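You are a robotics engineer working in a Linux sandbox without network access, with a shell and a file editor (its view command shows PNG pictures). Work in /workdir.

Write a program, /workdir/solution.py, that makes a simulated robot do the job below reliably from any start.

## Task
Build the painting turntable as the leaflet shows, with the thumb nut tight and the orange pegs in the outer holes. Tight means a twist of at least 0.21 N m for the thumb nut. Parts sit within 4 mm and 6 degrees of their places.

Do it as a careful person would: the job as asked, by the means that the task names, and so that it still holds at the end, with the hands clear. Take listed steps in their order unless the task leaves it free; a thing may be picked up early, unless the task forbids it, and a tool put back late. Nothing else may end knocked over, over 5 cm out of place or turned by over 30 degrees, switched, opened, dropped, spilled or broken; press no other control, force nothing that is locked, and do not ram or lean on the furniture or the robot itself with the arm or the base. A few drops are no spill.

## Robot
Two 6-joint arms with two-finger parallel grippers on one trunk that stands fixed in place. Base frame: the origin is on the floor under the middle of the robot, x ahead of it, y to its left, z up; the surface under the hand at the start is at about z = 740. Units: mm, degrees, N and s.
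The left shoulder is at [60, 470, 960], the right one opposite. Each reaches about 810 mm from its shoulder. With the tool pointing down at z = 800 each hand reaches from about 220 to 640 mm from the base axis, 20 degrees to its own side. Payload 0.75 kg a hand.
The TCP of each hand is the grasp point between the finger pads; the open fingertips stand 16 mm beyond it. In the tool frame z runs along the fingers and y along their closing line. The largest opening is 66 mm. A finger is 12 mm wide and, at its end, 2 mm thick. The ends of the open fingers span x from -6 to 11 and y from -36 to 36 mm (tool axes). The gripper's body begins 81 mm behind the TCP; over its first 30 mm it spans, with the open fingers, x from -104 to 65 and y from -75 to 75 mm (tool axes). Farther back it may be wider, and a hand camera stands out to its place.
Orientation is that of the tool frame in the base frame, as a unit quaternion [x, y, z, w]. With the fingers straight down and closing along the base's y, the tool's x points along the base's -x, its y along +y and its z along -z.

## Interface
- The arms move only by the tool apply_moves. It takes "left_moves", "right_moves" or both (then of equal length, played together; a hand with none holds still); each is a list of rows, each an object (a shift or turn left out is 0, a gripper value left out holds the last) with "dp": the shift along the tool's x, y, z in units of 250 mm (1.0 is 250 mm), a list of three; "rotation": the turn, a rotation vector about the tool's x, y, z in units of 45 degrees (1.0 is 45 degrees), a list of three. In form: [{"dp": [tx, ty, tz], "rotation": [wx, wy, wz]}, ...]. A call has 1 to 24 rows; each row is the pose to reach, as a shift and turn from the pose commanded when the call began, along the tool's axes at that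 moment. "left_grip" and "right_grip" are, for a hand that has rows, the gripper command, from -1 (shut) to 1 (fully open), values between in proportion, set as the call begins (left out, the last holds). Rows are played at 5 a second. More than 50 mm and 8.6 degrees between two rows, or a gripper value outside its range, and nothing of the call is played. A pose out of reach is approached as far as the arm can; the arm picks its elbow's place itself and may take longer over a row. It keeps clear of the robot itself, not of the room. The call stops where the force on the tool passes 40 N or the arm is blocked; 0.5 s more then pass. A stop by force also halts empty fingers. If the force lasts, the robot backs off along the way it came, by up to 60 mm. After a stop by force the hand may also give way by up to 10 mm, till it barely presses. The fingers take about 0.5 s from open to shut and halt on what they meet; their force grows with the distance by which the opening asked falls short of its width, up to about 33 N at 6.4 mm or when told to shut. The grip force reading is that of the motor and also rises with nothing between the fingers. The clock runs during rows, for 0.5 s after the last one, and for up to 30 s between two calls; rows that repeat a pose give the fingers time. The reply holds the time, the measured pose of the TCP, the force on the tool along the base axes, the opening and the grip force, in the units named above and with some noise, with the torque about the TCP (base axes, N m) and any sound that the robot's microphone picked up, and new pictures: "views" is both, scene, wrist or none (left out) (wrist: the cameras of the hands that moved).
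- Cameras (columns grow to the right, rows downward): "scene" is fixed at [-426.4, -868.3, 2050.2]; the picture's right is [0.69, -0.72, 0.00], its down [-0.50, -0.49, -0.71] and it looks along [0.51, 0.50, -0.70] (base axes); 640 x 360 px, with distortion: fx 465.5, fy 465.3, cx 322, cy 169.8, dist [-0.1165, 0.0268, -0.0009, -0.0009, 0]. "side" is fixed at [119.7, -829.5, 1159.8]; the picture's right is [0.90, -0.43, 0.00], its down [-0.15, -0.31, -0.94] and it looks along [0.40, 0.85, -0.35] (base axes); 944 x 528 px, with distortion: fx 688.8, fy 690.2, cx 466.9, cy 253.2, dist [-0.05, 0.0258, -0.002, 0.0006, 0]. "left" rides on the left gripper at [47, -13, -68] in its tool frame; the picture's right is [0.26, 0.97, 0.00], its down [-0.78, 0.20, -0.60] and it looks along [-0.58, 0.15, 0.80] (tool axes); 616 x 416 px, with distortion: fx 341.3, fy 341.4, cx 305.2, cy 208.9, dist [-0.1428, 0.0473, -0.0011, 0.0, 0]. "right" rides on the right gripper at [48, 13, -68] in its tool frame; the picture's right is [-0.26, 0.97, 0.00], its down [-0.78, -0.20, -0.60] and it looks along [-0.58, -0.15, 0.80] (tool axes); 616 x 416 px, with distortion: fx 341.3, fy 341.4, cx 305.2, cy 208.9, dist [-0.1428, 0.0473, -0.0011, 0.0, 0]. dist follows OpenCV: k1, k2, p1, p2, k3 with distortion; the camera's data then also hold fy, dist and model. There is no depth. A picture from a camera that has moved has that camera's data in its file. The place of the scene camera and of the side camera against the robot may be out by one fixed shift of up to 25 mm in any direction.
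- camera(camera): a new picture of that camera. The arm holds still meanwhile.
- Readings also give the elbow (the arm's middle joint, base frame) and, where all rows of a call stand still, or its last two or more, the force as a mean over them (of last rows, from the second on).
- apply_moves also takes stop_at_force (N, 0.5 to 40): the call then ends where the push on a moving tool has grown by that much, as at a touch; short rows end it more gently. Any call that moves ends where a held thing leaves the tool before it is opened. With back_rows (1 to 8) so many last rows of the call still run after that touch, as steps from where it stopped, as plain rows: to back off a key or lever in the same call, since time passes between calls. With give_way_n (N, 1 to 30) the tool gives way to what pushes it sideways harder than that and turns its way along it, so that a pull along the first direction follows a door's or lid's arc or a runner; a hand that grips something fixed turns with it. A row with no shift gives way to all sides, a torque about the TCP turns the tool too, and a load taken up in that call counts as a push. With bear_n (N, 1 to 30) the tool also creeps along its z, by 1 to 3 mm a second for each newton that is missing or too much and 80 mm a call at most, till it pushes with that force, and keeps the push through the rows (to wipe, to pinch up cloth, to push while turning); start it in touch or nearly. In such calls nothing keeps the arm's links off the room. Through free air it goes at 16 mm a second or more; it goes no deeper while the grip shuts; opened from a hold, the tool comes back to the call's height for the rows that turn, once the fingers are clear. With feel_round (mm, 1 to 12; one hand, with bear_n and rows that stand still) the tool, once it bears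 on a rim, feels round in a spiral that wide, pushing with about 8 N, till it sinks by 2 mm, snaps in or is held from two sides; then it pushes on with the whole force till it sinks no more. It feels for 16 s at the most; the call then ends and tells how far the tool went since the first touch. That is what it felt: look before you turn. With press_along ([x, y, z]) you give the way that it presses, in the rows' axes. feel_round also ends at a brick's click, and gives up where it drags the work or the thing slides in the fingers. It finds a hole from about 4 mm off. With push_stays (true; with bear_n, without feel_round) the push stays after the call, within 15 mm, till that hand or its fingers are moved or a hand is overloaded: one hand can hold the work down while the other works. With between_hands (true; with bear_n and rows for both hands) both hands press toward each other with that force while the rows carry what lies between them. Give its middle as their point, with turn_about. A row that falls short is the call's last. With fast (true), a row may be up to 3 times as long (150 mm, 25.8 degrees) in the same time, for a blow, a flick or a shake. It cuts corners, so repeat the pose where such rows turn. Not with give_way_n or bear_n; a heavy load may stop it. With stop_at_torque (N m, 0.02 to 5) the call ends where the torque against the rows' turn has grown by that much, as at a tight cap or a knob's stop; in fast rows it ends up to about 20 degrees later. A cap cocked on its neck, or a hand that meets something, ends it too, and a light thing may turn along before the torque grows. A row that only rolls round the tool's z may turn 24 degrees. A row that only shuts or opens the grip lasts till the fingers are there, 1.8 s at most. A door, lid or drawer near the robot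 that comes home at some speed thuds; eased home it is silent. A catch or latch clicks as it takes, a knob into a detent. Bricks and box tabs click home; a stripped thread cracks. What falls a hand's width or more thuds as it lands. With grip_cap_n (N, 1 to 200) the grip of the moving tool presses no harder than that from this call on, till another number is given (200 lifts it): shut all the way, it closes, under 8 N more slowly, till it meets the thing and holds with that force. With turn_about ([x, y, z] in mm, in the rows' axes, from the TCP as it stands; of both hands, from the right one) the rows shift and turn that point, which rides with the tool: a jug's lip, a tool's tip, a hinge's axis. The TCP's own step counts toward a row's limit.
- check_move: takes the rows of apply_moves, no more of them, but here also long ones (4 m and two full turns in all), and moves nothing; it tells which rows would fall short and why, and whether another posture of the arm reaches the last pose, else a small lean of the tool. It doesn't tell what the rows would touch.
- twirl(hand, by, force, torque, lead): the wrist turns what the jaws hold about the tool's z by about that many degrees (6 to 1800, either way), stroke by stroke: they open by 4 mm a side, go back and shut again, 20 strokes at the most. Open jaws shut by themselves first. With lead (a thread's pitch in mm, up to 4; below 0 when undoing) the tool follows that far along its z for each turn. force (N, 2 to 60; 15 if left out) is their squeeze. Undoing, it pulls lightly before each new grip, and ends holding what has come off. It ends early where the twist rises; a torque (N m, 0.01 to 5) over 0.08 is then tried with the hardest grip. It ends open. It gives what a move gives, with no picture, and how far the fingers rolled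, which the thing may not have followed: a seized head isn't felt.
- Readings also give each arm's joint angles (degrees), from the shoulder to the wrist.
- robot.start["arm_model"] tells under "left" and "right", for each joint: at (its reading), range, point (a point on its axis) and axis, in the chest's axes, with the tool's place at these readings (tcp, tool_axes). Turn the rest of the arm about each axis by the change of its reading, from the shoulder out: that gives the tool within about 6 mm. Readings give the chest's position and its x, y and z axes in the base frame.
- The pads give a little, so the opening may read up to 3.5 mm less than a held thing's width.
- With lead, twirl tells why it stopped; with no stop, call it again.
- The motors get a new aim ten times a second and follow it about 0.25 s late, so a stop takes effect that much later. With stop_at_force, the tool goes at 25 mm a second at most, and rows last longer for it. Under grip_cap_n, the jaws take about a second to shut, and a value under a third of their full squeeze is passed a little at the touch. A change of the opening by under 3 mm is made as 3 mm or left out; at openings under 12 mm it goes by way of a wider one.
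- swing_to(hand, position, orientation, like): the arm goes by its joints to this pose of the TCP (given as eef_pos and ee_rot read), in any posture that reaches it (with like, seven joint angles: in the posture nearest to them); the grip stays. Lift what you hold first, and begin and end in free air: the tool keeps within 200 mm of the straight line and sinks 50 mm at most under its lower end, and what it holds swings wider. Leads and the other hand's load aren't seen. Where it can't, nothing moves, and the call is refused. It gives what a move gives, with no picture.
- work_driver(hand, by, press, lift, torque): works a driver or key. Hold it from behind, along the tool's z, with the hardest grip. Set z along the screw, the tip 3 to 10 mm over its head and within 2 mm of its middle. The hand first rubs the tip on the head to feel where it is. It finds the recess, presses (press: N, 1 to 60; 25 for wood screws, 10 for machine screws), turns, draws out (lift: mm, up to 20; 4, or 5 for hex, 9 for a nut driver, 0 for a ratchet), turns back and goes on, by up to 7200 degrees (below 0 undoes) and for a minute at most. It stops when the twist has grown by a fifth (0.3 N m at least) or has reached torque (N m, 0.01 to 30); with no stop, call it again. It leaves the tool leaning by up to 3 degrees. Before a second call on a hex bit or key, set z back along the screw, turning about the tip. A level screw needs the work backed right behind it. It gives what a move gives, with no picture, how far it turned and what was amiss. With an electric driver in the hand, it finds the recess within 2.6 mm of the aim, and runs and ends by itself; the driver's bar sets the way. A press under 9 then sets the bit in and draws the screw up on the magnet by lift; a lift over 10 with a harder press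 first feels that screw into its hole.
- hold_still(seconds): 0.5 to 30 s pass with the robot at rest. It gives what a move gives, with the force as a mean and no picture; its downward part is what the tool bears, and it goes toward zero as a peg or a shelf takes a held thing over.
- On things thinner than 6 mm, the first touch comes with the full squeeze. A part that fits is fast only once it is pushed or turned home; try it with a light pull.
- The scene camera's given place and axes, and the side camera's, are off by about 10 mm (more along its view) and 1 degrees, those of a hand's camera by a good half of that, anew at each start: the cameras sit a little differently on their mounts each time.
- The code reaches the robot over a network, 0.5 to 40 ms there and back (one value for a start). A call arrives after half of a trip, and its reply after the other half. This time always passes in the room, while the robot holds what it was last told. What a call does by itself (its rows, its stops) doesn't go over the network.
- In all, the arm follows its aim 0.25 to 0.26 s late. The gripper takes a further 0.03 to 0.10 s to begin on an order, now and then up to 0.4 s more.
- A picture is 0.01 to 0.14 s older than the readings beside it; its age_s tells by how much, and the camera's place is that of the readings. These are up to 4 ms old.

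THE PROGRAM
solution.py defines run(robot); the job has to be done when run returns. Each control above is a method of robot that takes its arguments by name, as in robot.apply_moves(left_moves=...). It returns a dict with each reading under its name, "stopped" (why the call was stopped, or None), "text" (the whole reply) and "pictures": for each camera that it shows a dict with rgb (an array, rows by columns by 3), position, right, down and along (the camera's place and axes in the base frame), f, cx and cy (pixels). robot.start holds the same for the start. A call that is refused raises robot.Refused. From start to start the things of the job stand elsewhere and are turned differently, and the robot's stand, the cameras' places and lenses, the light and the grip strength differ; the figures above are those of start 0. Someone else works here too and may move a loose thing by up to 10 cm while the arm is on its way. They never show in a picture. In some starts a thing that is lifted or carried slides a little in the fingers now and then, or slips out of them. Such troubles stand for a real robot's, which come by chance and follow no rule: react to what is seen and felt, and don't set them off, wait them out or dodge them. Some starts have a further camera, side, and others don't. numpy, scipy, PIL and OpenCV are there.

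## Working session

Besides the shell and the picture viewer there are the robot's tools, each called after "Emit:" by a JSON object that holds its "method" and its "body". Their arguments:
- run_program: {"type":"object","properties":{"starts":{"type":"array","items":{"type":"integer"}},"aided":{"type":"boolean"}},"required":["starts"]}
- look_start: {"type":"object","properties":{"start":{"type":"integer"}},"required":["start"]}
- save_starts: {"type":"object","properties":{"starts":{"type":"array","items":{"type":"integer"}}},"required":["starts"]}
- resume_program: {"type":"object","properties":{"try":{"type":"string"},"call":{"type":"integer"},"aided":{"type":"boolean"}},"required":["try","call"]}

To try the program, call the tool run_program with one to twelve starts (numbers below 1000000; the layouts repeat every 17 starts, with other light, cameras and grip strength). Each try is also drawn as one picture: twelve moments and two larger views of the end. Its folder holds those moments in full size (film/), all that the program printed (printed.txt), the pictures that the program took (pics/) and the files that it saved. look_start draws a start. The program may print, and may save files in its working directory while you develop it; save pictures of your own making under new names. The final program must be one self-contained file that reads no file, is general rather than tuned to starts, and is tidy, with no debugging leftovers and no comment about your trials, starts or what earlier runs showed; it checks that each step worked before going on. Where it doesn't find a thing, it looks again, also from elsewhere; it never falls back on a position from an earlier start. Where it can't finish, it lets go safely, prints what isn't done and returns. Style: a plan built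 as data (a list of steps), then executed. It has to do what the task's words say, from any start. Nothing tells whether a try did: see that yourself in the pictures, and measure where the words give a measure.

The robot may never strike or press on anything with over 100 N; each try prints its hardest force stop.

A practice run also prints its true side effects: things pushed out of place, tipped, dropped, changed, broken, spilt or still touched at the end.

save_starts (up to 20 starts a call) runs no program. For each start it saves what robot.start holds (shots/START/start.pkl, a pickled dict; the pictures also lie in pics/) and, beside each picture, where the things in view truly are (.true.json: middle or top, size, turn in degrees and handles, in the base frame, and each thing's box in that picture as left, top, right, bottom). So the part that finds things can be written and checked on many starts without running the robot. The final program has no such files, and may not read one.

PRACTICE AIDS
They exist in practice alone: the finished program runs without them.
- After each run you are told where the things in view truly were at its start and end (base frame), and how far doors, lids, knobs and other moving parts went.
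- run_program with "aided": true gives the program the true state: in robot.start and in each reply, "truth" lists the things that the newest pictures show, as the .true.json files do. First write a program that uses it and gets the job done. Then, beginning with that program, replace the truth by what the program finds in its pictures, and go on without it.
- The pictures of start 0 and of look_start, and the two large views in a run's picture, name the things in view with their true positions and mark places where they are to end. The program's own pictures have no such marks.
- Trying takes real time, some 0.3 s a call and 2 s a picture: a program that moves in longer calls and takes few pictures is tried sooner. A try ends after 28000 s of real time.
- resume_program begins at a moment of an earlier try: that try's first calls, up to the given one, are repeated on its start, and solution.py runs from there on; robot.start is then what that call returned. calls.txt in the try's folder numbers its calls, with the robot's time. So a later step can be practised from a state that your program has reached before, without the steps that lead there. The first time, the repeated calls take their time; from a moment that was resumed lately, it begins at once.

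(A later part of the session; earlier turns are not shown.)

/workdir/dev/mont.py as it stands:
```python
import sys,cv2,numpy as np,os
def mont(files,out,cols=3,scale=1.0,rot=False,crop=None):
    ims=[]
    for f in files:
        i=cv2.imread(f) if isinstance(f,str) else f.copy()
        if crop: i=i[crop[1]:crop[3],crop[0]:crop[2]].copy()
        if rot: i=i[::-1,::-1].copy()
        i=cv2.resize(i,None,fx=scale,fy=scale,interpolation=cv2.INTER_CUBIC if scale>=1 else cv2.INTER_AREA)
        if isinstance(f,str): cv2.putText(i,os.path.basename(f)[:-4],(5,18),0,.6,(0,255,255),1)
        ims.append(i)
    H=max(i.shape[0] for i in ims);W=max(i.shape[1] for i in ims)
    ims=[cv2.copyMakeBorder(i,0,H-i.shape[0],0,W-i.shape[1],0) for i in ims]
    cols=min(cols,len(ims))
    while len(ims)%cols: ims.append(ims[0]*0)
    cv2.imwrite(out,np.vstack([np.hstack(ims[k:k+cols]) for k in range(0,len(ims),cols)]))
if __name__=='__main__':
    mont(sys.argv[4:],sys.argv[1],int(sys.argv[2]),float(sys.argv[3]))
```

Emit:
{"method": "run_program", "body": {"starts": [148,149,150,151,152,153,154,155,156,157,158,159]}}

```text
start 148: the program ran to its end; ended at 2601 s after 1437 calls; force stops 0; side effects: none; picture: runs/075_start148/film.png
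truly, at the start (base frame, mm): ball bearing middle [573.0, -480.0, 744.0], turned 76.0 degrees; turntable hub middle [381.0, -58.0, 764.0], turned -10.0 degrees; cross arm middle [410.0, -261.0, 746.0], turned 2.0 degrees; cross arm middle [608.0, -292.0, 746.0], turned 26.0 degrees; canvas peg middle [298.0, -71.0, 756.0], turned -95.0 degrees; grooved post middle [398.0, 323.0, 788.0], turned -71.0 degrees; splash panel middle [584.0, 297.0, 788.0], turned -15.0 degrees; canvas peg middle [461.0, -411.0, 763.0], turned -88.0 degrees; grooved post middle [498.0, 406.0, 788.0], turned -122.0 degrees; splash panel middle [574.0, 262.0, 788.0], turned -15.0 degrees; canvas peg middle [506.0, -409.0, 763.0], turned -88.0 degrees; grooved post middle [727.0, 326.0, 788.0], turned -121.0 degrees; splash panel middle [565.0, 228.0, 788.0], turned -15.0 degrees; canvas peg middle [660.0, -444.0, 756.0], turned 113.0 degrees; grooved post middle [728.0, 381.0, 788.0], turned -58.0 degrees; splash panel middle [555.0, 193.0, 788.0], turned -15.0 degrees
truly, at the end (base frame, mm): ball bearing middle [327.0, 45.0, 772.0], turned 83.0 degrees; turntable hub middle [326.0, 45.0, 801.0], turned -3.0 degrees; cross arm middle [326.0, 44.0, 809.0], turned 88.0 degrees; cross arm middle [327.0, 44.0, 809.0], turned -3.0 degrees; canvas peg middle [329.0, 116.0, 820.0], turned 67.0 degrees; grooved post middle [422.0, -60.0, 800.0], turned -93.0 degrees; splash panel middle [323.0, -56.0, 808.0], turned -3.0 degrees; canvas peg middle [324.0, -28.0, 820.0], turned -58.0 degrees; grooved post middle [222.0, -50.0, 800.0], turned -93.0 degrees; splash panel middle [427.0, 39.0, 808.0], turned -93.0 degrees; canvas peg middle [255.0, 48.0, 820.0], turned -41.0 degrees; grooved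 post middle [232.0, 150.0, 800.0], turned 177.0 degrees; splash panel middle [227.0, 49.0, 808.0], turned -93.0 degrees; canvas peg middle [399.0, 40.0, 820.0], turned 105.0 degrees; grooved post middle [432.0, 140.0, 800.0], turned 177.0 degrees; splash panel middle [333.0, 144.0, 808.0], turned 177.0 degrees
Trouble in the step "fit the bearing": the right arm was stopped
Trouble in the step "fit the lower cross arm": a place is out of the reach of the right arm
Trouble in the step "fit post 4": the base is not where it was
done wall 2714 cpu 329 calls 1437

start 149: the program ran to its end; ended at 973 s after 506 calls; force stops 3, the hardest at 49 N; side effects: none; picture: runs/075_start149/film.png
truly, at the start (base frame, mm): ball bearing middle [632.0, -272.0, 744.0], turned -168.0 degrees; turntable hub middle [331.0, -176.0, 764.0], turned -155.0 degrees; cross arm middle [501.0, -176.0, 746.0], turned 166.0 degrees; cross arm middle [571.0, -327.0, 746.0], turned 6.0 degrees; canvas peg middle [423.0, -450.0, 756.0], turned 109.0 degrees; grooved post middle [516.0, 436.0, 788.0], turned -107.0 degrees; splash panel middle [468.0, 296.0, 788.0], turned -9.0 degrees; canvas peg middle [540.0, -415.0, 763.0], turned -81.0 degrees; grooved post middle [598.0, 272.0, 788.0], turned -82.0 degrees; splash panel middle [463.0, 260.0, 788.0], turned -9.0 degrees; canvas peg middle [627.0, -155.0, 756.0], turned -114.0 degrees; grooved post middle [553.0, 362.0, 788.0], turned -80.0 degrees; splash panel middle [457.0, 224.0, 788.0], turned -9.0 degrees; canvas peg middle [643.0, -348.0, 749.0], turned 11.0 degrees; grooved post middle [793.0, 334.0, 788.0], turned -52.0 degrees; splash panel middle [452.0, 189.0, 788.0], turned -9.0 degrees
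truly, at the end (base frame, mm): ball bearing middle [331.0, 44.0, 772.0], turned -116.0 degrees; turntable hub middle [323.0, -13.0, 792.0], turned -78.0 degrees; cross arm middle [323.0, -13.0, 800.0], turned -78.0 degrees; cross arm middle [323.0, -13.0, 800.0], turned 12.0 degrees; canvas peg middle [423.0, -450.0, 756.0], turned 109.0 degrees; grooved post middle [516.0, 436.0, 788.0], turned -107.0 degrees; splash panel middle [468.0, 296.0, 788.0], turned -9.0 degrees; canvas peg middle [540.0, -415.0, 763.0], turned -81.0 degrees; grooved post middle [598.0, 272.0, 788.0], turned -82.0 degrees; splash panel middle [463.0, 260.0, 788.0], turned -9.0 degrees; canvas peg middle [627.0, -155.0, 756.0], turned -114.0 degrees; grooved post middle [553.0, 362.0, 788.0], turned -80.0 degrees; splash panel middle [457.0, 224.0, 788.0], turned -9.0 degrees; canvas peg middle [643.0, -348.0, 749.0], turned 11.0 degrees; grooved post middle [793.0, 334.0, 788.0], turned -52.0 degrees; splash panel middle [452.0, 189.0, 788.0], turned -9.0 degrees
Trouble in the step "fit the hub": the right arm was stopped
Trouble in the step "start the thumb nut": a place is out of the reach of the right arm
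Trouble in the step "start the thumb nut": the right arm was stopped
Trouble in the step "start the thumb nut": the right arm was stopped
Trouble in the step "start the thumb nut": the right arm was stopped
Trouble in the step "start the thumb nut": the right arm was stopped
failed in step 10

start 150: the program ran to its end; ended at 2360 s after 1323 calls; force stops 0; side effects: none; picture: runs/075_start150/film.png
truly, at the start (base frame, mm): 
truly, at the end (base frame, mm): ball bearing middle [328.0, 53.0, 772.0], turned 135.0 degrees; turntable hub middle [328.0, 53.0, 801.0], turned -99.0 degrees; cross arm middle [328.0, 52.0, 809.0], turned 83.0 degrees; cross arm middle [328.0, 52.0, 809.0], turned -8.0 degrees; canvas peg middle [336.0, 124.0, 820.0], turned -14.0 degrees; grooved post middle [414.0, -60.0, 800.0], turned -98.0 degrees; splash panel middle [316.0, -47.0, 808.0], turned 172.0 degrees; canvas peg middle [319.0, -19.0, 820.0], turned -73.0 degrees; grooved post middle [216.0, -33.0, 800.0], turned -8.0 degrees; splash panel middle [428.0, 39.0, 808.0], turned -98.0 degrees; canvas peg middle [256.0, 63.0, 820.0], turned -35.0 degrees; grooved post middle [441.0, 138.0, 800.0], turned 172.0 degrees; splash panel middle [230.0, 66.0, 808.0], turned -98.0 degrees; canvas peg middle [399.0, 42.0, 820.0], turned -89.0 degrees; grooved post middle [243.0, 165.0, 800.0], turned 83.0 degrees; splash panel middle [343.0, 152.0, 808.0], turned -8.0 degrees
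done wall 2704 cpu 318 calls 1323

start 151: the program ran to its end; ended at 2331 s after 1285 calls; force stops 0; side effects: none; picture: runs/075_start151/film.png
truly, at the start (base frame, mm): 
truly, at the end (base frame, mm): ball bearing middle [331.0, 50.0, 772.0], turned -20.0 degrees; turntable hub middle [331.0, 50.0, 801.0], turned -92.0 degrees; cross arm middle [331.0, 49.0, 809.0], turned 89.0 degrees; cross arm middle [331.0, 49.0, 809.0], turned -2.0 degrees; canvas peg middle [332.0, 121.0, 820.0], turned -66.0 degrees; grooved post middle [429.0, -53.0, 800.0], turned 89.0 degrees; splash panel middle [330.0, -51.0, 808.0], turned 179.0 degrees; canvas peg middle [330.0, -23.0, 820.0], turned -61.0 degrees; grooved post middle [229.0, -48.0, 800.0], turned -92.0 degrees; splash panel middle [432.0, 46.0, 808.0], turned -91.0 degrees; canvas peg middle [259.0, 52.0, 820.0], turned -39.0 degrees; grooved post middle [434.0, 147.0, 800.0], turned 179.0 degrees; splash panel middle [232.0, 51.0, 808.0], turned -91.0 degrees; canvas peg middle [403.0, 47.0, 820.0], turned 19.0 degrees; grooved post middle [234.0, 152.0, 800.0], turned -2.0 degrees; splash panel middle [335.0, 149.0, 808.0], turned 179.0 degrees
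done wall 2662 cpu 309 calls 1285

start 152: the program ran to its end; ended at 2515 s after 1395 calls; force stops 0; side effects: none; picture: runs/075_start152/film.png
truly, at the start (base frame, mm): 
truly, at the end (base frame, mm): ball bearing middle [337.0, 47.0, 772.0], turned 25.0 degrees; turntable hub middle [337.0, 46.0, 801.0], turned 1.0 degrees; cross arm middle [337.0, 46.0, 809.0], turned -87.0 degrees; cross arm middle [336.0, 46.0, 809.0], turned 1.0 degrees; canvas peg middle [340.0, -26.0, 820.0], turned -166.0 degrees; grooved post middle [439.0, -52.0, 800.0], turned 2.0 degrees; splash panel middle [340.0, -54.0, 808.0], turned 1.0 degrees; canvas peg middle [333.0, 118.0, 820.0], turned 55.0 degrees; grooved post middle [435.0, 149.0, 800.0], turned 1.0 degrees; splash panel middle [437.0, 47.0, 808.0], turned -89.0 degrees; canvas peg middle [264.0, 45.0, 820.0], turned -9.0 degrees; grooved post middle [239.0, -55.0, 800.0], turned -179.0 degrees; splash panel middle [238.0, 44.0, 808.0], turned -89.0 degrees; canvas peg middle [409.0, 48.0, 820.0], turned 125.0 degrees; grooved post middle [235.0, 145.0, 800.0], turned -179.0 degrees; splash panel middle [336.0, 147.0, 808.0], turned 1.0 degrees
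done wall 2725 cpu 343 calls 1395

start 153: the program ran to its end; ended at 2323 s after 1306 calls; force stops 0; side effects: none; picture: runs/075_start153/film.png
truly, at the start (base frame, mm): 
truly, at the end (base frame, mm): ball bearing middle [331.0, 49.0, 772.0], turned -179.0 degrees; turntable hub middle [330.0, 48.0, 801.0], turned -6.0 degrees; cross arm middle [330.0, 47.0, 809.0], turned 86.0 degrees; cross arm middle [330.0, 48.0, 809.0], turned -6.0 degrees; canvas peg middle [336.0, 119.0, 820.0], turned -12.0 degrees; grooved post middle [420.0, -61.0, 800.0], turned -96.0 degrees; splash panel middle [232.0, 58.0, 808.0], turned -96.0 degrees; canvas peg middle [325.0, -24.0, 820.0], turned -21.0 degrees; grooved post middle [221.0, -41.0, 800.0], turned -96.0 degrees; splash panel middle [321.0, -52.0, 808.0], turned 174.0 degrees; canvas peg middle [259.0, 55.0, 820.0], turned 73.0 degrees; grooved post middle [441.0, 138.0, 800.0], turned -6.0 degrees; splash panel middle [431.0, 38.0, 808.0], turned 84.0 degrees; canvas peg middle [402.0, 40.0, 820.0], turned -102.0 degrees; grooved post middle [242.0, 159.0, 800.0], turned 174.0 degrees; splash panel middle [342.0, 149.0, 808.0], turned -6.0 degrees
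Trouble in the step "fit the hub": the hub was not where it had been
done wall 2605 cpu 313 calls 1306

start 154: the program ran to its end; ended at 2125 s after 1225 calls; force stops 0; side effects: none; picture: runs/075_start154/film.png
truly, at the start (base frame, mm): 
truly, at the end (base frame, mm): ball bearing middle [335.0, 49.0, 772.0], turned 75.0 degrees; turntable hub middle [335.0, 49.0, 801.0], turned -98.0 degrees; cross arm middle [335.0, 49.0, 809.0], turned 83.0 degrees; cross arm middle [335.0, 49.0, 809.0], turned -8.0 degrees; canvas peg middle [327.0, -23.0, 820.0], turned 166.0 degrees; grooved post middle [423.0, -62.0, 800.0], turned -97.0 degrees; splash panel middle [435.0, 36.0, 808.0], turned -97.0 degrees; canvas peg middle [343.0, 120.0, 820.0], turned -105.0 degrees; grooved post middle [224.0, -39.0, 800.0], turned -97.0 degrees; splash panel middle [324.0, -51.0, 808.0], turned -7.0 degrees; canvas peg middle [264.0, 59.0, 820.0], turned -159.0 degrees; grooved post middle [248.0, 160.0, 800.0], turned -97.0 degrees; splash panel middle [236.0, 60.0, 808.0], turned -97.0 degrees; canvas peg middle [406.0, 39.0, 820.0], turned -44.0 degrees; grooved post middle [446.0, 136.0, 800.0], turned 173.0 degrees; splash panel middle [348.0, 147.0, 808.0], turned -7.0 degrees
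done wall 2338 cpu 257 calls 1225

start 155: the program ran to its end; ended at 2337 s after 1290 calls; force stops 0; side effects: none; picture: runs/075_start155/film.png
truly, at the start (base frame, mm): 
truly, at the end (base frame, mm): ball bearing middle [325.0, 48.0, 772.0], turned 82.0 degrees; turntable hub middle [325.0, 48.0, 801.0], turned 174.0 degrees; cross arm middle [325.0, 47.0, 809.0], turned -94.0 degrees; cross arm middle [325.0, 48.0, 809.0], turned -5.0 degrees; canvas peg middle [331.0, 119.0, 820.0], turned -30.0 degrees; grooved post middle [416.0, -61.0, 800.0], turned 85.0 degrees; splash panel middle [317.0, -53.0, 808.0], turned 175.0 degrees; canvas peg middle [320.0, -24.0, 820.0], turned -39.0 degrees; grooved post middle [434.0, 138.0, 800.0], turned -95.0 degrees; splash panel middle [426.0, 38.0, 808.0], turned -95.0 degrees; canvas peg middle [254.0, 54.0, 820.0], turned -30.0 degrees; grooved post middle [217.0, -43.0, 800.0], turned -95.0 degrees; splash panel middle [226.0, 55.0, 808.0], turned -95.0 degrees; canvas peg middle [397.0, 41.0, 820.0], turned -179.0 degrees; grooved post middle [235.0, 156.0, 800.0], turned -95.0 degrees; splash panel middle [335.0, 146.0, 808.0], turned -5.0 degrees
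Trouble in the step "start the thumb nut": a place is out of the reach of the right arm
done wall 2566 cpu 303 calls 1290

start 156: the program ran to its end; ended at 2248 s after 1258 calls; force stops 0; side effects: none; picture: runs/075_start156/film.png
truly, at the start (base frame, mm): ball bearing middle [384.0, -469.0, 744.0], turned 37.0 degrees; turntable hub middle [537.0, -248.0, 764.0], turned -6.0 degrees; cross arm middle [554.0, -316.0, 746.0], turned -2.0 degrees; cross arm middle [610.0, -369.0, 746.0], turned -2.0 degrees; canvas peg middle [425.0, -310.0, 756.0], turned 44.0 degrees; grooved post middle [368.0, 333.0, 788.0], turned -104.0 degrees; splash panel middle [507.0, 270.0, 788.0], turned 15.0 degrees; canvas peg middle [548.0, -425.0, 763.0], turned -90.0 degrees; grooved post middle [584.0, 369.0, 788.0], turned -82.0 degrees; splash panel middle [517.0, 235.0, 788.0], turned 15.0 degrees; canvas peg middle [593.0, -426.0, 763.0], turned -90.0 degrees; grooved post middle [721.0, 258.0, 788.0], turned -94.0 degrees; splash panel middle [526.0, 201.0, 788.0], turned 15.0 degrees; canvas peg middle [558.0, -186.0, 756.0], turned 151.0 degrees; grooved post middle [785.0, 309.0, 788.0], turned -77.0 degrees; splash panel middle [536.0, 166.0, 788.0], turned 15.0 degrees
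truly, at the end (base frame, mm): ball bearing middle [331.0, 11.0, 772.0], turned 18.0 degrees; turntable hub middle [331.0, 11.0, 801.0], turned -3.0 degrees; cross arm middle [331.0, 10.0, 809.0], turned 88.0 degrees; cross arm middle [331.0, 10.0, 809.0], turned -3.0 degrees; canvas peg middle [333.0, 82.0, 820.0], turned -89.0 degrees; grooved post middle [427.0, -93.0, 800.0], turned -93.0 degrees; splash panel middle [328.0, -88.0, 808.0], turned -2.0 degrees; canvas peg middle [329.0, -62.0, 820.0], turned -61.0 degrees; grooved post middle [228.0, -85.0, 800.0], turned 178.0 degrees; splash panel middle [431.0, 6.0, 808.0], turned -92.0 degrees; canvas peg middle [259.0, 14.0, 820.0], turned -55.0 degrees; grooved post middle [435.0, 107.0, 800.0], turned 178.0 degrees; splash panel middle [232.0, 13.0, 808.0], turned -92.0 degrees; canvas peg middle [402.0, 6.0, 820.0], turned 158.0 degrees; grooved post middle [235.0, 114.0, 800.0], turned -92.0 degrees; splash panel middle [336.0, 110.0, 808.0], turned -2.0 degrees
done wall 2510 cpu 298 calls 1258

start 157: the program ran to its end; ended at 2532 s after 1377 calls; force stops 0; side effects: none; picture: runs/075_start157/film.png
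truly, at the start (base frame, mm): ball bearing middle [288.0, -122.0, 744.0], turned 82.0 degrees; turntable hub middle [613.0, -492.0, 764.0], turned -126.0 degrees; cross arm middle [485.0, -211.0, 746.0], turned 2.0 degrees; cross arm middle [571.0, -277.0, 746.0], turned -10.0 degrees; canvas peg middle [431.0, -376.0, 756.0], turned -69.0 degrees; grooved post middle [473.0, 398.0, 788.0], turned -79.0 degrees; splash panel middle [490.0, 286.0, 788.0], turned 0.0 degrees; canvas peg middle [570.0, -336.0, 749.0], turned -170.0 degrees; grooved post middle [447.0, 337.0, 788.0], turned -90.0 degrees; splash panel middle [490.0, 250.0, 788.0], turned 0.0 degrees; canvas peg middle [700.0, -222.0, 756.0], turned -45.0 degrees; grooved post middle [701.0, 337.0, 788.0], turned -69.0 degrees; splash panel middle [491.0, 214.0, 788.0], turned 0.0 degrees; canvas peg middle [755.0, -328.0, 756.0], turned 135.0 degrees; grooved post middle [545.0, 433.0, 788.0], turned -126.0 degrees; splash panel middle [491.0, 178.0, 788.0], turned 0.0 degrees
truly, at the end (base frame, mm): ball bearing middle [330.0, 33.0, 772.0], turned -25.0 degrees; turntable hub middle [329.0, 32.0, 801.0], turned 87.0 degrees; cross arm middle [329.0, 32.0, 809.0], turned 89.0 degrees; cross arm middle [329.0, 32.0, 809.0], turned -2.0 degrees; canvas peg middle [330.0, 104.0, 820.0], turned -149.0 degrees; grooved post middle [225.0, -63.0, 800.0], turned 87.0 degrees; splash panel middle [326.0, -68.0, 808.0], turned 178.0 degrees; canvas peg middle [328.0, -40.0, 820.0], turned 153.0 degrees; grooved post middle [425.0, -72.0, 800.0], turned 87.0 degrees; splash panel middle [430.0, 28.0, 808.0], turned 87.0 degrees; canvas peg middle [257.0, 35.0, 820.0], turned -54.0 degrees; grooved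 post middle [235.0, 137.0, 800.0], turned -93.0 degrees; splash panel middle [231.0, 36.0, 808.0], turned -93.0 degrees; canvas peg middle [401.0, 29.0, 820.0], turned 164.0 degrees; grooved post middle [434.0, 128.0, 800.0], turned 178.0 degrees; splash panel middle [335.0, 132.0, 808.0], turned -2.0 degrees
Trouble in the step "fit peg 4": the peg was not where it had been
done wall 2795 cpu 388 calls 1377

start 158: the program ran to its end; ended at 2470 s after 1362 calls; force stops 0; side effects: none; picture: runs/075_start158/film.png
truly, at the start (base frame, mm): ball bearing middle [398.0, 79.0, 744.0], turned 139.0 degrees; turntable hub middle [290.0, -99.0, 764.0], turned -37.0 degrees; cross arm middle [452.0, -211.0, 746.0], turned -19.0 degrees; cross arm middle [681.0, -298.0, 746.0], turned -15.0 degrees; canvas peg middle [411.0, -319.0, 756.0], turned 104.0 degrees; grooved post middle [458.0, 406.0, 788.0], turned -81.0 degrees; splash panel middle [472.0, 308.0, 788.0], turned 11.0 degrees; canvas peg middle [418.0, -372.0, 756.0], turned -11.0 degrees; grooved post middle [624.0, 318.0, 788.0], turned -72.0 degrees; splash panel middle [478.0, 273.0, 788.0], turned 11.0 degrees; canvas peg middle [549.0, -140.0, 756.0], turned -7.0 degrees; grooved post middle [659.0, 256.0, 788.0], turned -86.0 degrees; splash panel middle [485.0, 237.0, 788.0], turned 11.0 degrees; canvas peg middle [637.0, -160.0, 756.0], turned -155.0 degrees; grooved post middle [654.0, 419.0, 788.0], turned -106.0 degrees; splash panel middle [492.0, 202.0, 788.0], turned 11.0 degrees
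truly, at the end (base frame, mm): ball bearing middle [333.0, 49.0, 772.0], turned -165.0 degrees; turntable hub middle [332.0, 48.0, 801.0], turned 178.0 degrees; cross arm middle [332.0, 48.0, 809.0], turned 90.0 degrees; cross arm middle [332.0, 48.0, 809.0], turned -2.0 degrees; canvas peg middle [332.0, -25.0, 820.0], turned 122.0 degrees; grooved post middle [431.0, -54.0, 800.0], turned 89.0 degrees; splash panel middle [332.0, -52.0, 808.0], turned 179.0 degrees; canvas peg middle [332.0, 119.0, 820.0], turned -82.0 degrees; grooved post middle [231.0, -50.0, 800.0], turned -91.0 degrees; splash panel middle [433.0, 45.0, 808.0], turned -91.0 degrees; canvas peg middle [260.0, 50.0, 820.0], turned 27.0 degrees; grooved post middle [235.0, 151.0, 800.0], turned 90.0 degrees; splash panel middle [234.0, 49.0, 808.0], turned -91.0 degrees; canvas peg middle [404.0, 46.0, 820.0], turned -144.0 degrees; grooved post middle [435.0, 146.0, 800.0], turned -2.0 degrees; splash panel middle [335.0, 149.0, 808.0], turned -1.0 degrees
Trouble in the step "clear the way of the base": the hub was not where it had been
Trouble in the step "start the thumb nut": a place is out of the reach of the right arm
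done wall 2680 cpu 336 calls 1362

start 159: the program ran to its end; ended at 2302 s after 1292 calls; force stops 0; side effects: none; picture: runs/075_start159/film.png
truly, at the start (base frame, mm): 
truly, at the end (base frame, mm): ball bearing middle [331.0, 45.0, 772.0], turned 163.0 degrees; turntable hub middle [331.0, 45.0, 801.0], turned 91.0 degrees; cross arm middle [331.0, 44.0, 809.0], turned -88.0 degrees; cross arm middle [330.0, 44.0, 809.0], turned 1.0 degrees; canvas peg middle [333.0, -28.0, 820.0], turned 9.0 degrees; grooved post middle [428.0, 147.0, 800.0], turned -88.0 degrees; splash panel middle [334.0, -56.0, 808.0], turned 1.0 degrees; canvas peg middle [328.0, 116.0, 820.0], turned -125.0 degrees; grooved post middle [433.0, -53.0, 800.0], turned -88.0 degrees; splash panel middle [431.0, 46.0, 808.0], turned -89.0 degrees; canvas peg middle [402.0, 44.0, 820.0], turned -67.0 degrees; grooved post middle [233.0, -58.0, 800.0], turned -179.0 degrees; splash panel middle [231.0, 41.0, 808.0], turned -88.0 degrees; canvas peg middle [259.0, 43.0, 820.0], turned 46.0 degrees; grooved post middle [228.0, 142.0, 800.0], turned 91.0 degrees; splash panel middle [328.0, 144.0, 808.0], turned -178.0 degrees
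Trouble in the step "fit peg 3": the peg was not where it had been
done wall 2560 cpu 292 calls 1292
```

```bash
cd /workdir; for s in 149 155 158; do echo == $s; sed -n '/step 10 /,/step 11 /p' runs/075_start$s/log.txt | grep -v "      \. \|travel\| lag \|^    [~^ ]*$\|^$\|find " | cut -c1-170 | head -48; done
```

```text
== 149
 359 === step 10 start the thumb nut wall 791 cpu 110
 359   grasp thumb nut (685.5 -141.9 740.0 y43.5 l0.0) tool (675.8 -144.2 761.1 y-166.5 l136.0) cost 11.94 opening 53
 362   see thumb nut [(686.2 -141.6 740.6 y42.3 l0.0) m0.87 s0.93 t0.94] moved [0.8 0.2 0.6]
 365   see thumb nut [(685.5 -141.7 741.0 y41.4 l0.0) m0.82 s0.93 t0.91] moved [-0.7 -0.1  0.5]
 368   shut 29.90 33.00 error [-0.48 -0.27  0.67 -0.03  0.02 -0.05]
 372   load thumb nut [(685.6 -139.3 777.0 y41.7 l0.4) m0.86 s0.70 t0.99] change [-0.85 -0.02  0.42  0.06  0.09 -0.08] or 0.86 [-1.1 -0.1  0.7  0.1  0.  -0.1] width 29.90
 382   see thumb nut [(369.9 -250.0 740.4 y150.6 l0.0) m0.97 s0.85 t0.53] moved [-0.1  0.   0.4]
 382   grasp thumb nut (369.9 -250.0 740.4 y150.6 l0.0) tool (369.9 -250.0 760.2 y-149.4 l180.0) cost 11.66 opening 53
 386   see thumb nut [(370.8 -250.7 740.2 y150.3 l0.0) m0.96 s1.00 t0.75] moved [ 0.9 -0.7 -0.2]
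 389   see thumb nut [(370.8 -250.6 740.6 y150.3 l0.0) m0.85 s1.00 t0.76] moved [-0.   0.1  0.4]
 392   shut 29.90 33.10 error [ 0.12  0.04  0.17 -0.13  0.3  -0.04]
 396   load thumb nut [(369.5 -251.0 780.1 y150.2 l0.1) m0.69 s0.69 t0.81] change [-0.53  0.03 -0.19  0.13 -0.11 -0.02] or 0.68 [-0.6  0.  -0.1  0.1 -0.4 -0. ] width 29.9
 396   wide [(369.6 -250.9 780.0 y150.2 l0.1) m0.69 s0.69 t0.81] [-0.6  0.  -0.1  0.1 -0.3 -0. ] 
 399   host right base [(331.5 47.2 767.9 y-3.9 l0.0) m1.00 s0.18 t1.00] change [ 0.18 -0.22 -0.14 -0.04 -0.02 -0.06]
 399   cross [(332.7 46.3 777.1 y101.8 l0.5) m0.83 s0.67 t1.00] spin -0.15
 399   host right hub [(332.8 46.4 777.2 y101.8 l0.4) m0.83 s0.67 t1.00] change [ 1.44 -0.77  0.13 -0.39 -0.03 -0.1 ]
 399   load thumb nut [(332.7 48.3 854.1 y-48.1 l0.9) m0.27 s0.68 t0.96] change [ 1.11  0.2   0.4  -0.01  0.36 -0.04] or 0.59 [-0.2 -0.1  4.   0.   2.4 -0. ] width 29.90
 399   wide [(331.6 48.4 850.2 y-48.2 l3.0) m0.59 s0.72 t0.95] [-0.2 -0.1  4.1 -0.1  2.5  0. ] 
 399 TROUBLE start the thumb nut a place is out of the reach of the right arm Traceback (most recent call last):
  File "/workdir/dev/sol.py", line 2242, in start_nut
    arm.settle(lifted(tool, seat.mouth + 7), 0.5, feet)
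  File "/workdir/dev/sol.py", line 314, in settle
    self.peck(pose, learn=learn)
  File "/workdir/dev/sol.py", line 276, in peck
    path = [self.needed(lifted(pose, height)) for height in heights]
  File "/workdir/dev/sol.py", line 250, in needed
    raise Trouble('a place is out of the reach of the %s arm' % self.side)
sol.Trouble: a place is out of the reach of the right arm
 403   load thumb nut [(334.3 45.0 854.0 y-48.5 l4.0) m0.73 s0.72 t0.99] change [ 0.06  0.02 -0.21 -0.06  0.57  0.02] or 0.72 [-0.  -0.  -0.  -0.   0.4  0. ] width 29.90
 413   see thumb nut [(371.5 -248.8 740.0 y59.7 l0.0) m0.98 s1.00 t0.61] moved [ 1.5  1.2 -0. ]
 413   grasp thumb nut (371.5 -248.8 740.0 y59.7 l0.0) tool (371.5 -248.8 759.8 y-150.3 l180.0) cost 11.63 opening 53
 416   see thumb nut [(371.6 -247.8 740.3 y59.7 l0.0) m0.97 s1.00 t0.78] moved [0.1 1.  0.3]
 422   see thumb nut [(371.6 -247.9 740.4 y59.6 l0.0) m0.89 s1.00 t0.78] moved [ 0.1 -0.   0.1]
 425   shut 29.90 32.70 error [ 0.63 -0.23  0.28  0.02  0.22 -0.18]
 429   load thumb nut [(369.8 -247.4 779.1 y59.2 l0.1) m0.69 s0.70 t0.84] change [-1.54  0.03 -1.25  0.17 -0.55  0.  ] or 0.69 [-1.6  0.  -1.2  0.2 -0.6  0. ] width 29.90
 429   wide [(374.6 -244.5 780.0 y64.3 l35.1) m0.51 s0.72 t0.90] [ -3.5   0.2   0.6   0.1 -35.8  -0. ] 
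 432   host right base [(331.6 47.5 767.9 y-3.8 l0.0) m0.96 s0.17 t1.00] change [ 0.24  0.11 -0.21 -0.   -0.04  0.01]
 432   cross [(332.7 46.6 777.2 y101.8 l0.6) m0.83 s0.62 t1.00] spin -0.08
 432   host right hub [(332.8 46.8 777.3 y101.7 l0.4) m0.81 s0.62 t1.00] change [ 1.42 -0.37  0.24 -0.41 -0.1  -0.06]
 432   load thumb nut [(330.4 45.4 839.1 y-138.3 l0.8) m0.67 s0.70 t0.93] change [-0.11 -0.03  0.08 -0.06 -0.05 -0.  ] or 0.67 [-0.1 -0.   0.  -0.1  0.1 -0. ] width 29.90
 432   wide [(330.2 45.3 838.9 y-138.3 l1.1) m0.66 s0.71 t0.91] [-0.3 -0.   0.3 -0.2 -0.4  0. ] 
 439   nut rests [-1.    0.62  7.31]
 441     cross [(333.2 47.0 777.3 y101.6 l1.1) m0.81 s0.62 t1.00] known (331.3 47.4 777.1 y101.8 l0.0)
 442     pull 6 2.50 [-3.5 -7.6 -9.6]
 443     pull 9 4.10 [ -3.3  -7.7 -10.4]
 444     pull 12 4.80 [ 4.9  6.4 -8.8]
 445     cross [(333.1 47.1 779.3 y101.9 l1.4) m0.40 s0.63 t1.00] known (331.3 47.4 777.1 y101.8 l0.0)
 445   nut pulled 4.80 gap 2.90
== 155
 349 === step 10 start the thumb nut wall 758 cpu 101
 349   grasp thumb nut (660.5 -219.5 740.0 y21.5 l0.0) tool (655.3 -221.5 761.8 y-158.5 l156.0) cost 6.35 opening 53
 352   see thumb nut [(661.1 -218.9 740.1 y27.2 l0.0) m0.44 s1.00 t0.92] moved [0.6 0.6 0.1]
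 355   see thumb nut [(661.2 -218.8 740.3 y35.8 l0.0) m0.46 s1.00 t0.92] moved [0.  0.1 0.2]
 358   shut 29.90 33.30 error [-2.58  0.11 -2.03  0.09 -0.39  0.19]
 362   load thumb nut [(659.3 -219.4 774.2 y36.3 l1.2) m0.56 s0.70 t0.99] change [ 0.34 -0.04  0.1   0.14  0.61 -0.09] or 0.57 [ 0.2 -0.1  0.3  0.1  0.3 -0.1] width 29.90
 362   wide [(659.5 -219.2 774.1 y36.3 l0.9) m0.57 s0.70 t0.99] [ 0.2 -0.1  0.3  0.1  0.3 -0.1] 
 371   see thumb nut [(395.3 -249.2 739.9 y120.1 l0.0) m0.68 s1.00 t0.77] moved [ 0.3  0.8 -0.1]
 371   grasp thumb nut (395.3 -249.2 739.9 y120.1 l0.0) tool (395.3 -249.2 759.7 y-149.9 l180.0) cost 10.35 opening 53
 374   see thumb nut [(396.3 -249.9 739.9 y120.7 l0.0) m0.87 s1.00 t0.76] moved [ 1.  -0.7 -0.1]
 377   see thumb nut [(396.5 -250.0 739.6 y120.8 l0.0) m0.80 s1.00 t0.77] moved [ 0.2 -0.1 -0.3]
 380   shut 29.90 32.60 error [ 0.32  0.25 -0.26  0.19 -0.33 -0.13]
 384   load thumb nut [(394.4 -250.5 778.9 y120.4 l0.1) m0.60 s0.65 t0.96] change [-0.04 -0.03 -0.64  0.08 -0.23  0.03] or 0.60 [-0.  -0.  -0.7  0.1 -0.   0. ] width 29.9
 384   wide [(394.4 -250.5 778.9 y120.4 l0.1) m0.60 s0.65 t0.96] [-0.  -0.  -0.6  0.1 -0.2  0. ] 
 387   host right base [(328.8 47.6 767.8 y-5.2 l0.0) m0.95 s0.20 t1.00] change [-0.36 -0.02 -0.25 -0.02  0.03  0.03]
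 387   cross [(330.1 46.9 776.6 y107.3 l0.4) m0.76 s0.64 t1.00] spin -0.29
 387   host right hub [(330.1 46.9 776.6 y107.3 l0.3) m0.75 s0.64 t1.00] change [ 0.86 -0.49 -0.36 -0.31 -0.16  0.01]
 387   load thumb nut [(327.0 45.8 837.6 y-71.9 l0.9) m0.12 s0.68 t0.97] change [ 1.21  0.21  0.49 -0.01 -0.23 -0.02] or 0.49 [ 0.  0.  4. -0.  4.  0.] width 29.90
 387   wide [(326.4 45.7 834.0 y-71.9 l4.5) m0.48 s0.69 t0.99] [ 0.1  0.1  3.8 -0.1  4.4 -0. ] 
 387 TROUBLE start the thumb nut a place is out of the reach of the right arm Traceback (most recent call last):
  File "/workdir/dev/sol.py", line 2242, in start_nut
    arm.settle(lifted(tool, seat.mouth + 7), 0.5, feet)
  File "/workdir/dev/sol.py", line 314, in settle
    self.peck(pose, learn=learn)
  File "/workdir/dev/sol.py", line 276, in peck
    path = [self.needed(lifted(pose, height)) for height in heights]
  File "/workdir/dev/sol.py", line 250, in needed
    raise Trouble('a place is out of the reach of the %s arm' % self.side)
sol.Trouble: a place is out of the reach of the right arm
 392   load thumb nut [(325.2 38.6 830.5 y-71.5 l3.7) m0.52 s0.70 t0.95] change [ 0.03 -0.01  0.12 -0.04 -0.91  0.01] or 0.52 [ 0.  -0.   0.1 -0.  -0.9  0. ] width 29.90
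 392   wide [(325.0 38.5 830.3 y-71.5 l3.5) m0.52 s0.70 t0.97] [-0.1 -0.   0.3 -0.1 -1.4 -0. ] 
 403   see thumb nut [(394.2 -250.6 739.7 y75.0 l0.0) m0.87 s1.00 t0.72] moved [-0.8 -0.6 -0.3]
 403   grasp thumb nut (394.2 -250.6 739.7 y75.0 l0.0) tool (394.2 -250.6 759.5 y-135.0 l180.0) cost 10.38 opening 53
 406   see thumb nut [(394.1 -249.7 739.8 y74.9 l0.0) m0.82 s1.00 t0.76] moved [-0.2  0.8  0.1]
 409   see thumb nut [(394.0 -249.7 740.1 y75.1 l0.0) m0.80 s1.00 t0.82] moved [-0.1  0.   0.3]
 412   shut 29.90 33.00 error [-1.15 -0.79 -1.27 -0.   -0.41 -0.16]
 416   load thumb nut [(391.9 -249.6 778.4 y74.9 l0.4) m0.74 s0.67 t0.90] change [-0.1  -0.01 -0.32 -0.    0.11  0.01] or 0.75 [-0.1 -0.  -0.3  0.   0.5  0. ] width 29.90
 419   host right base [(328.9 47.7 767.9 y-5.1 l0.0) m0.96 s0.18 t1.00] change [-0.24  0.06 -0.1  -0.01 -0.    0.11]
 419   cross [(330.2 46.9 776.9 y107.5 l0.5) m0.75 s0.63 t1.00] spin 0.04
 419   host right hub [(330.2 46.9 776.9 y107.4 l0.4) m0.75 s0.63 t1.00] change [ 0.92 -0.46 -0.15 -0.36 -0.22  0.08]
 419   load thumb nut [(330.1 48.5 838.2 y-132.4 l0.8) m0.50 s0.69 t0.87] change [-0.14  0.03  0.08 -0.05 -0.11  0.01] or 0.50 [-0.3  0.   0.3 -0.  -1.1  0. ] width 29.90
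 419   wide [(330.0 48.5 838.0 y-132.4 l0.9) m0.50 s0.69 t0.89] [-0.2  0.   0.2 -0.  -0.3 -0. ] 
 427   nut rests [-1.24  0.48  7.56]
 429     cross [(330.8 47.8 776.9 y107.1 l0.5) m0.82 s0.64 t1.00] known (329.1 47.6 777.0 y107.4 l0.0)
 430     pull 6 2.91 [ -4.3 -10.5 -10.6]
 431     pull 9 3.10 [ 4.7  9.3 -5.8]
 432     pull 12 2.81 [ 4.4  8.  -8.8]
 433     cross [(331.5 46.2 781.1 y107.0 l3.6) m0.77 s0.65 t1.00] known (329.1 47.6 777.0 y107.4 l0.0)
== 158
 414 === step 10 start the thumb nut wall 858 cpu 130
 414   grasp thumb nut (691.8 -202.3 740.0 y41.6 l0.0) tool (685.7 -207.8 761.6 y-138.4 l144.0) cost 9.64 opening 53
 417   see thumb nut [(693.3 -201.3 741.0 y40.4 l0.0) m0.82 s1.00 t0.87] moved [1.5 1.  1. ]
 420   see thumb nut [(693.0 -201.5 741.3 y39.3 l0.0) m0.77 s1.00 t0.89] moved [-0.4 -0.2  0.3]
 423   shut 30.00 32.80 error [-0.49 -0.3  -0.54 -0.06 -0.06  0.02]
 427   load thumb nut [(692.2 -200.4 775.2 y39.6 l0.9) m0.71 s0.68 t0.97] change [ 0.1  -0.13  0.35  0.03  0.98 -0.01] or 0.69 [-0.  -0.2  0.6  0.   0.9 -0. ] width 30.00
 427   wide [(692.0 -200.6 775.3 y39.6 l1.1) m0.67 s0.68 t0.97] [ 0.2 -0.1  0.1 -0.   1.3  0. ] 
 438   see thumb nut [(370.8 -223.6 740.4 y-29.5 l0.0) m0.71 s1.00 t0.83] moved [0.8 1.4 0.4]
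 438   grasp thumb nut (370.8 -223.6 740.4 y-29.5 l0.0) tool (370.8 -223.6 760.2 y-149.5 l180.0) cost 12.08 opening 53
 441   see thumb nut [(369.9 -222.5 739.8 y-29.6 l0.0) m0.82 s1.00 t0.82] moved [-0.9  1.2 -0.6]
 444   see thumb nut [(370.0 -222.4 739.8 y-30.0 l0.0) m0.69 s1.00 t0.82] moved [0.1 0.  0. ]
 447   shut 29.80 32.80 error [-0.82  0.12 -0.49 -0.01 -0.21  0.03]
 451   load thumb nut [(370.3 -221.9 779.7 y-29.9 l0.2) m0.63 s0.70 t0.90] change [-0.79 -0.1  -0.74  0.15 -0.3  -0.01] or 0.64 [-0.7 -0.1 -0.9  0.1 -0.4 -0. ] width 29.8
 451   wide [(370.2 -222.0 779.8 y-29.9 l0.1) m0.64 s0.69 t0.90] [-0.7 -0.1 -0.8  0.1 -0.2 -0. ] 
 454   host right base [(330.9 47.5 768.1 y-1.5 l0.0) m1.00 s0.18 t1.00] change [-0.48 -0.23 -0.06 -0.01  0.01  0.06]
 454   cross [(332.1 47.0 777.0 y103.9 l0.5) m0.70 s0.63 t1.00] spin -0.63
 454   host right hub [(332.1 47.1 777.1 y103.8 l0.3) m0.69 s0.63 t1.00] change [ 0.68 -0.44  0.01 -0.32 -0.13  0.  ]
 454   load thumb nut [(333.6 45.6 844.6 y134.2 l2.7) m0.62 s0.70 t0.99] change [ 0.   -0.01  2.04 -0.07  1.85  0.  ] or 0.62 [-0.1 -0.   2.2 -0.   1.8  0. ] width 29.80
 454   wide [(333.7 45.6 844.6 y134.2 l3.1) m0.62 s0.70 t0.99] [ 0.   0.   2.  -0.2  2.2  0. ] 
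 454 TROUBLE start the thumb nut a place is out of the reach of the right arm Traceback (most recent call last):
  File "/workdir/dev/sol.py", line 2242, in start_nut
    arm.settle(lifted(tool, seat.mouth + 7), 0.5, feet)
  File "/workdir/dev/sol.py", line 314, in settle
    self.peck(pose, learn=learn)
  File "/workdir/dev/sol.py", line 276, in peck
    path = [self.needed(lifted(pose, height)) for height in heights]
  File "/workdir/dev/sol.py", line 250, in needed
    raise Trouble('a place is out of the reach of the %s arm' % self.side)
sol.Trouble: a place is out of the reach of the right arm
 458   load thumb nut [(333.6 45.4 846.5 y134.4 l2.8) m0.57 s0.70 t0.93] change [-0.09 -0.02  0.13 -0.06  0.21 -0.01] or 0.57 [-0.1 -0.   0.1 -0.1  0.5 -0. ] width 29.80
 458   wide [(326.8 43.5 849.1 y126.4 l45.1) m0.42 s0.70 t0.99] [ -2.9   0.2   3.4  -0.1 -47.5  -0. ] 
 467   see thumb nut [(370.6 -224.7 739.7 y74.9 l0.0) m0.60 s1.00 t0.87] moved [ 0.6  0.3 -0.3]
 467   grasp thumb nut (370.6 -224.7 739.7 y74.9 l0.0) tool (370.6 -224.7 759.5 y-135.1 l180.0) cost 12.06 opening 53
 470   see thumb nut [(371.8 -224.9 739.8 y75.0 l0.0) m0.88 s1.00 t0.82] moved [ 1.1 -0.2  0.1]
 473   see thumb nut [(371.8 -225.1 740.4 y74.7 l0.0) m0.81 s1.00 t0.84] moved [-0.  -0.2  0.6]
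 476   shut 29.80 32.70 error [ 0.75 -0.33  0.26  0.18 -0.05  0.08]
 480   load thumb nut [(372.8 -222.9 780.6 y74.9 l0.1) m0.72 s0.69 t0.89] change [-0.27 -0.11  0.19  0.03  0.3  -0.01] or 0.72 [-0.3 -0.1  0.2  0.   0.3 -0. ] width 29.80
 483   host right base [(330.7 47.8 768.1 y-1.4 l0.0) m0.98 s0.19 t1.00] change [-0.6   0.06 -0.05  0.    0.03  0.1 ]
 483   cross [(332.0 47.2 777.1 y104.0 l0.6) m0.73 s0.63 t1.00] spin 0.08
 483   host right hub [(332.1 47.3 777.3 y103.9 l0.4) m0.72 s0.63 t1.00] change [ 0.71 -0.12  0.15 -0.36 -0.05  0.03]
 483   load thumb nut [(337.5 47.1 851.0 y-136.6 l0.2) m0.69 s0.70 t0.94] change [-0.19  0.    0.28  0.06 -0.83 -0.01] or 0.71 [-0.2  0.   0.2  0.  -0.6 -0. ] width 29.80
 483   wide [(331.2 45.4 852.0 y-129.7 l40.0) m0.36 s0.73 t0.89] [ -2.7   0.1   2.7  -0.  -40.7  -0. ] 
 486   nut rests [0.27 0.73 9.64]
 488     cross [(332.3 47.3 777.1 y103.5 l1.2) m0.63 s0.63 t1.00] known (331.3 47.7 777.1 y103.9 l0.0)
 489     pull 6 0.10 [ 1.2  3.3 -1.2]
 490     pull 9 0.92 [ -6.1 -11.7  -8.6]
 491     pull 12 1.64 [-5.3 -9.8 -9.9]
 492     cross [(333.1 46.7 778.8 y103.7 l2.4) m0.56 s0.63 t1.00] known (331.3 47.7 777.1 y103.9 l0.0)
```

```bash
cd /workdir && for d in runs/075_*; do echo $d $(grep "nut pulled" $d/log.txt | cut -c1-60 | tr '\n' '|') $(grep "nut gap" $d/log.txt | cut -c1-60 | tr '\n' '|'); done; for s in 148; do grep -A14 TROUBLE runs/075_start$s/log.txt | grep -v "^    [~^ ]*$\|^$\|      \. " | cut -c1-160; done
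```

```text
runs/075_start148 525 nut pulled 1.91 gap -0.93| 797 nut gap [ 0.9 -0.66 0.03] 0.88|
runs/075_start149 445 nut pulled 4.80 gap 2.90|
runs/075_start150 405 nut pulled 8.58 gap 10.43| 419 nut pulled 5.86 gap -3.32| 698 nut gap [ 0.82 -1.15 0.02] 0.91|
runs/075_start151 383 nut pulled 1.50 gap -0.10| 654 nut gap [ 0.48 -0.09 0.51] 0.86|
runs/075_start152 470 nut pulled 0.59 gap -0.28| 797 nut gap [ 0.3 -1.08 0.01] 0.90|
runs/075_start153 396 nut pulled 3.02 gap 1.62| 679 nut gap [ 0.8 -1.17 0.02] 0.97|
runs/075_start154 348 nut pulled 0.84 gap 0.07| 631 nut gap [ 0.8 -1.16 0.02] 0.93|
runs/075_start155 433 nut pulled 2.81 gap -1.21| 699 nut gap [ 0.68 -1.24 0.01] 0.91|
runs/075_start156 370 nut pulled 3.29 gap 0.22| 645 nut gap [-0.71 -0.86 0.5 ] 0.94|
runs/075_start157 424 nut pulled 1.00 gap 0.02| 712 nut gap [ 0.78 -1.18 0.01] 0.88|
runs/075_start158 492 nut pulled 1.64 gap -0.04| 766 nut gap [ 0.76 -1.19 0.02] 0.84|
runs/075_start159 389 nut pulled 1.27 gap -0.48| 654 nut gap [ 0.39 -0.58 0.51] 0.90|
 226 TROUBLE fit the bearing the right arm was stopped Traceback (most recent call last):
  File "/workdir/dev/sol.py", line 1552, in take
    self.rise(arm, 40)
  File "/workdir/dev/sol.py", line 1561, in rise
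    arm.steer(lifted(start, step), 0.3 if number else 0.0)
  File "/workdir/dev/sol.py", line 266, in steer
    self.play(self.rows_to(self.command, command, pace), give_way_n=30)
  File "/workdir/dev/sol.py", line 218, in play
    raise Trouble('the %s arm was stopped' % self.side)
sol.Trouble: the right arm was stopped
 227 !! stopped in row 1 (right hand): the held thing left the tool; the commanded pose is now the measured one
--
 376 TROUBLE fit the lower cross arm a place is out of the reach of the right arm Traceback (most recent call last):
  File "/workdir/dev/sol.py", line 2055, in enter
    arm.settle(lifted(tool, seat.mouth + 6), 0.5, feet)
  File "/workdir/dev/sol.py", line 314, in settle
    self.peck(pose, learn=learn)
  File "/workdir/dev/sol.py", line 276, in peck
    path = [self.needed(lifted(pose, height)) for height in heights]
  File "/workdir/dev/sol.py", line 250, in needed
    raise Trouble('a place is out of the reach of the %s arm' % self.side)
sol.Trouble: a place is out of the reach of the right arm
--
1155 TROUBLE fit post 4 the base is not where it was Traceback (most recent call last):
  File "/workdir/dev/sol.py", line 2084, in insert
    place = shift(*hop) @ self.line_up(arm, seat, same)
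  File "/workdir/dev/sol.py", line 2019, in line_up
    offsets = [self.see_host(arm, seat, picture) for picture in pictures[::-1]]
  File "/workdir/dev/sol.py", line 1976, in see_host
    offset = self.offset_of(marks, picture, self.hiding(arm, *marks), self.place_of(seat))
  File "/workdir/dev/sol.py", line 1963, in offset_of
    raise Trouble('the %s is not where it was' % things[0].shape.name)
sol.Trouble: the base is not where it was
```

```bash
cd /workdir && for s in 149 150 153 155; do ls runs/075_start$s/snaps/*cross_depth.jpg | tail -2; done > tmp/l.txt; python3 dev/mont.py tmp/cd.png 2 0.55 $(cat tmp/l.txt); grep -h -B5 "nut pulled" runs/075_start15{0,3}/log.txt | grep -v "      \. " | cut -c1-150; grep -h "    pull" runs/075_start*/log.txt | cut -c1-70 | tr '\n' '|'
```

```text
 403     pull 6 4.11 [ 4.3  6.6 -2.4]
 404     pull 9 8.58 [ 3.5  8.7 -3.3]
 405     cross [(328.0 48.0 776.1 y101.4 l0.9) m0.86 s0.62 t1.00] known (326.6 48.6 776.0 y101.4 l0.0)
 405   nut pulled 8.58 gap 10.43
--
 417     pull 9 3.07 [ 0.4  1.  -7.6]
 418     pull 12 5.86 [-1.  -4.3 -9. ]
 419     cross [(327.2 49.6 786.0 y100.9 l0.7) m0.48 s0.60 t1.00] known (326.6 48.6 776.0 y101.3 l0.0)
 419   nut pulled 5.86 gap -3.32
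--
 394     pull 9 1.82 [-2.4 -3.2 -9.3]
 395     pull 12 3.02 [ -0.8  -2.  -10. ]
 396     cross [(331.9 48.7 779.6 y102.1 l2.5) m0.50 s0.64 t1.00] known (330.8 49.5 777.2 y102.6 l0.0)
 396   nut pulled 3.02 gap 1.62
 522     pull 6 -0.09 [ 5.6 11.6 -1.4]| 523     pull 9 -0.07 [ 3.7  6.3 -8.1]| 524     pull 12 1.91 [ 6.1 11.9 -7.4]| 442     pull 6 2.50 [-3.5 -7.6 -9.6]| 443     pull 9 4.10 [ -3.3  -7.7 -10.4]| 444     pull 12 4.80 [ 4.9  6.4 -8.8]| 403     pull 6 4.11 [ 4.3  6.6 -2.4]| 404     pull 9 8.58 [ 3.5  8.7 -3.3]| 416     pull 6 0.17 [ 6.9 13.5 -2.6]| 417     pull 9 3.07 [ 0.4  1.  -7.6]| 418     pull 12 5.86 [-1.  -4.3 -9. ]| 380     pull 6 0.20 [ 6.8 12.1 -3.8]| 381     pull 9 0.29 [ 4.2  6.  -9.2]| 382     pull 12 1.50 [ -0.9  -2.6 -10.4]| 467     pull 6 0.21 [ 6.2 13.5 -3.4]| 468     pull 9 0.29 [ 7.6 13.4 -5.8]| 469     pull 12 0.59 [ 3.6  6.8 -8. ]| 393     pull 6 1.00 [ 6.1 11.1 -5.3]| 394     pull 9 1.82 [-2.4 -3.2 -9.3]| 395     pull 12 3.02 [ -0.8  -2.  -10. ]| 345     pull 6 0.32 [ 7.5 12.7 -3.7]| 346     pull 9 0.54 [ 1.3  3.  -7.9]| 347     pull 12 0.84 [ 2.8  3.7 -9.4]| 430     pull 6 2.91 [ -4.3 -10.5 -10.6]| 431     pull 9 3.10 [ 4.7  9.3 -5.8]| 432     pull 12 2.81 [ 4.4  8.  -8.8]| 367     pull 6 0.60 [ 1.8  4.6 -8.6]| 368     pull 9 0.69 [ 3.9  7.6 -8.7]| 369     pull 12 3.29 [ 3.6  5.8 -5.6]| 421     pull 6 0.20 [ 0.8  0.9 -7.1]| 422     pull 9 0.50 [-0.2 -0.5 -8.7]| 423     pull 12 1.00 [ 2.4  3.8 -9.7]| 489     pull 6 0.10 [ 1.2  3.3 -1.2]| 490     pull 9 0.92 [ -6.1 -11.7  -8.6]| 491     pull 12 1.64 [-5.3 -9.8 -9.9]| 386     pull 6 0.53 [ 0.5  1.  -9.9]| 387     pull 9 0.93 [ -0.5  -0.5 -12.3]| 388     pull 12 1.27 [  1.    1.8 -11.9]|
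```

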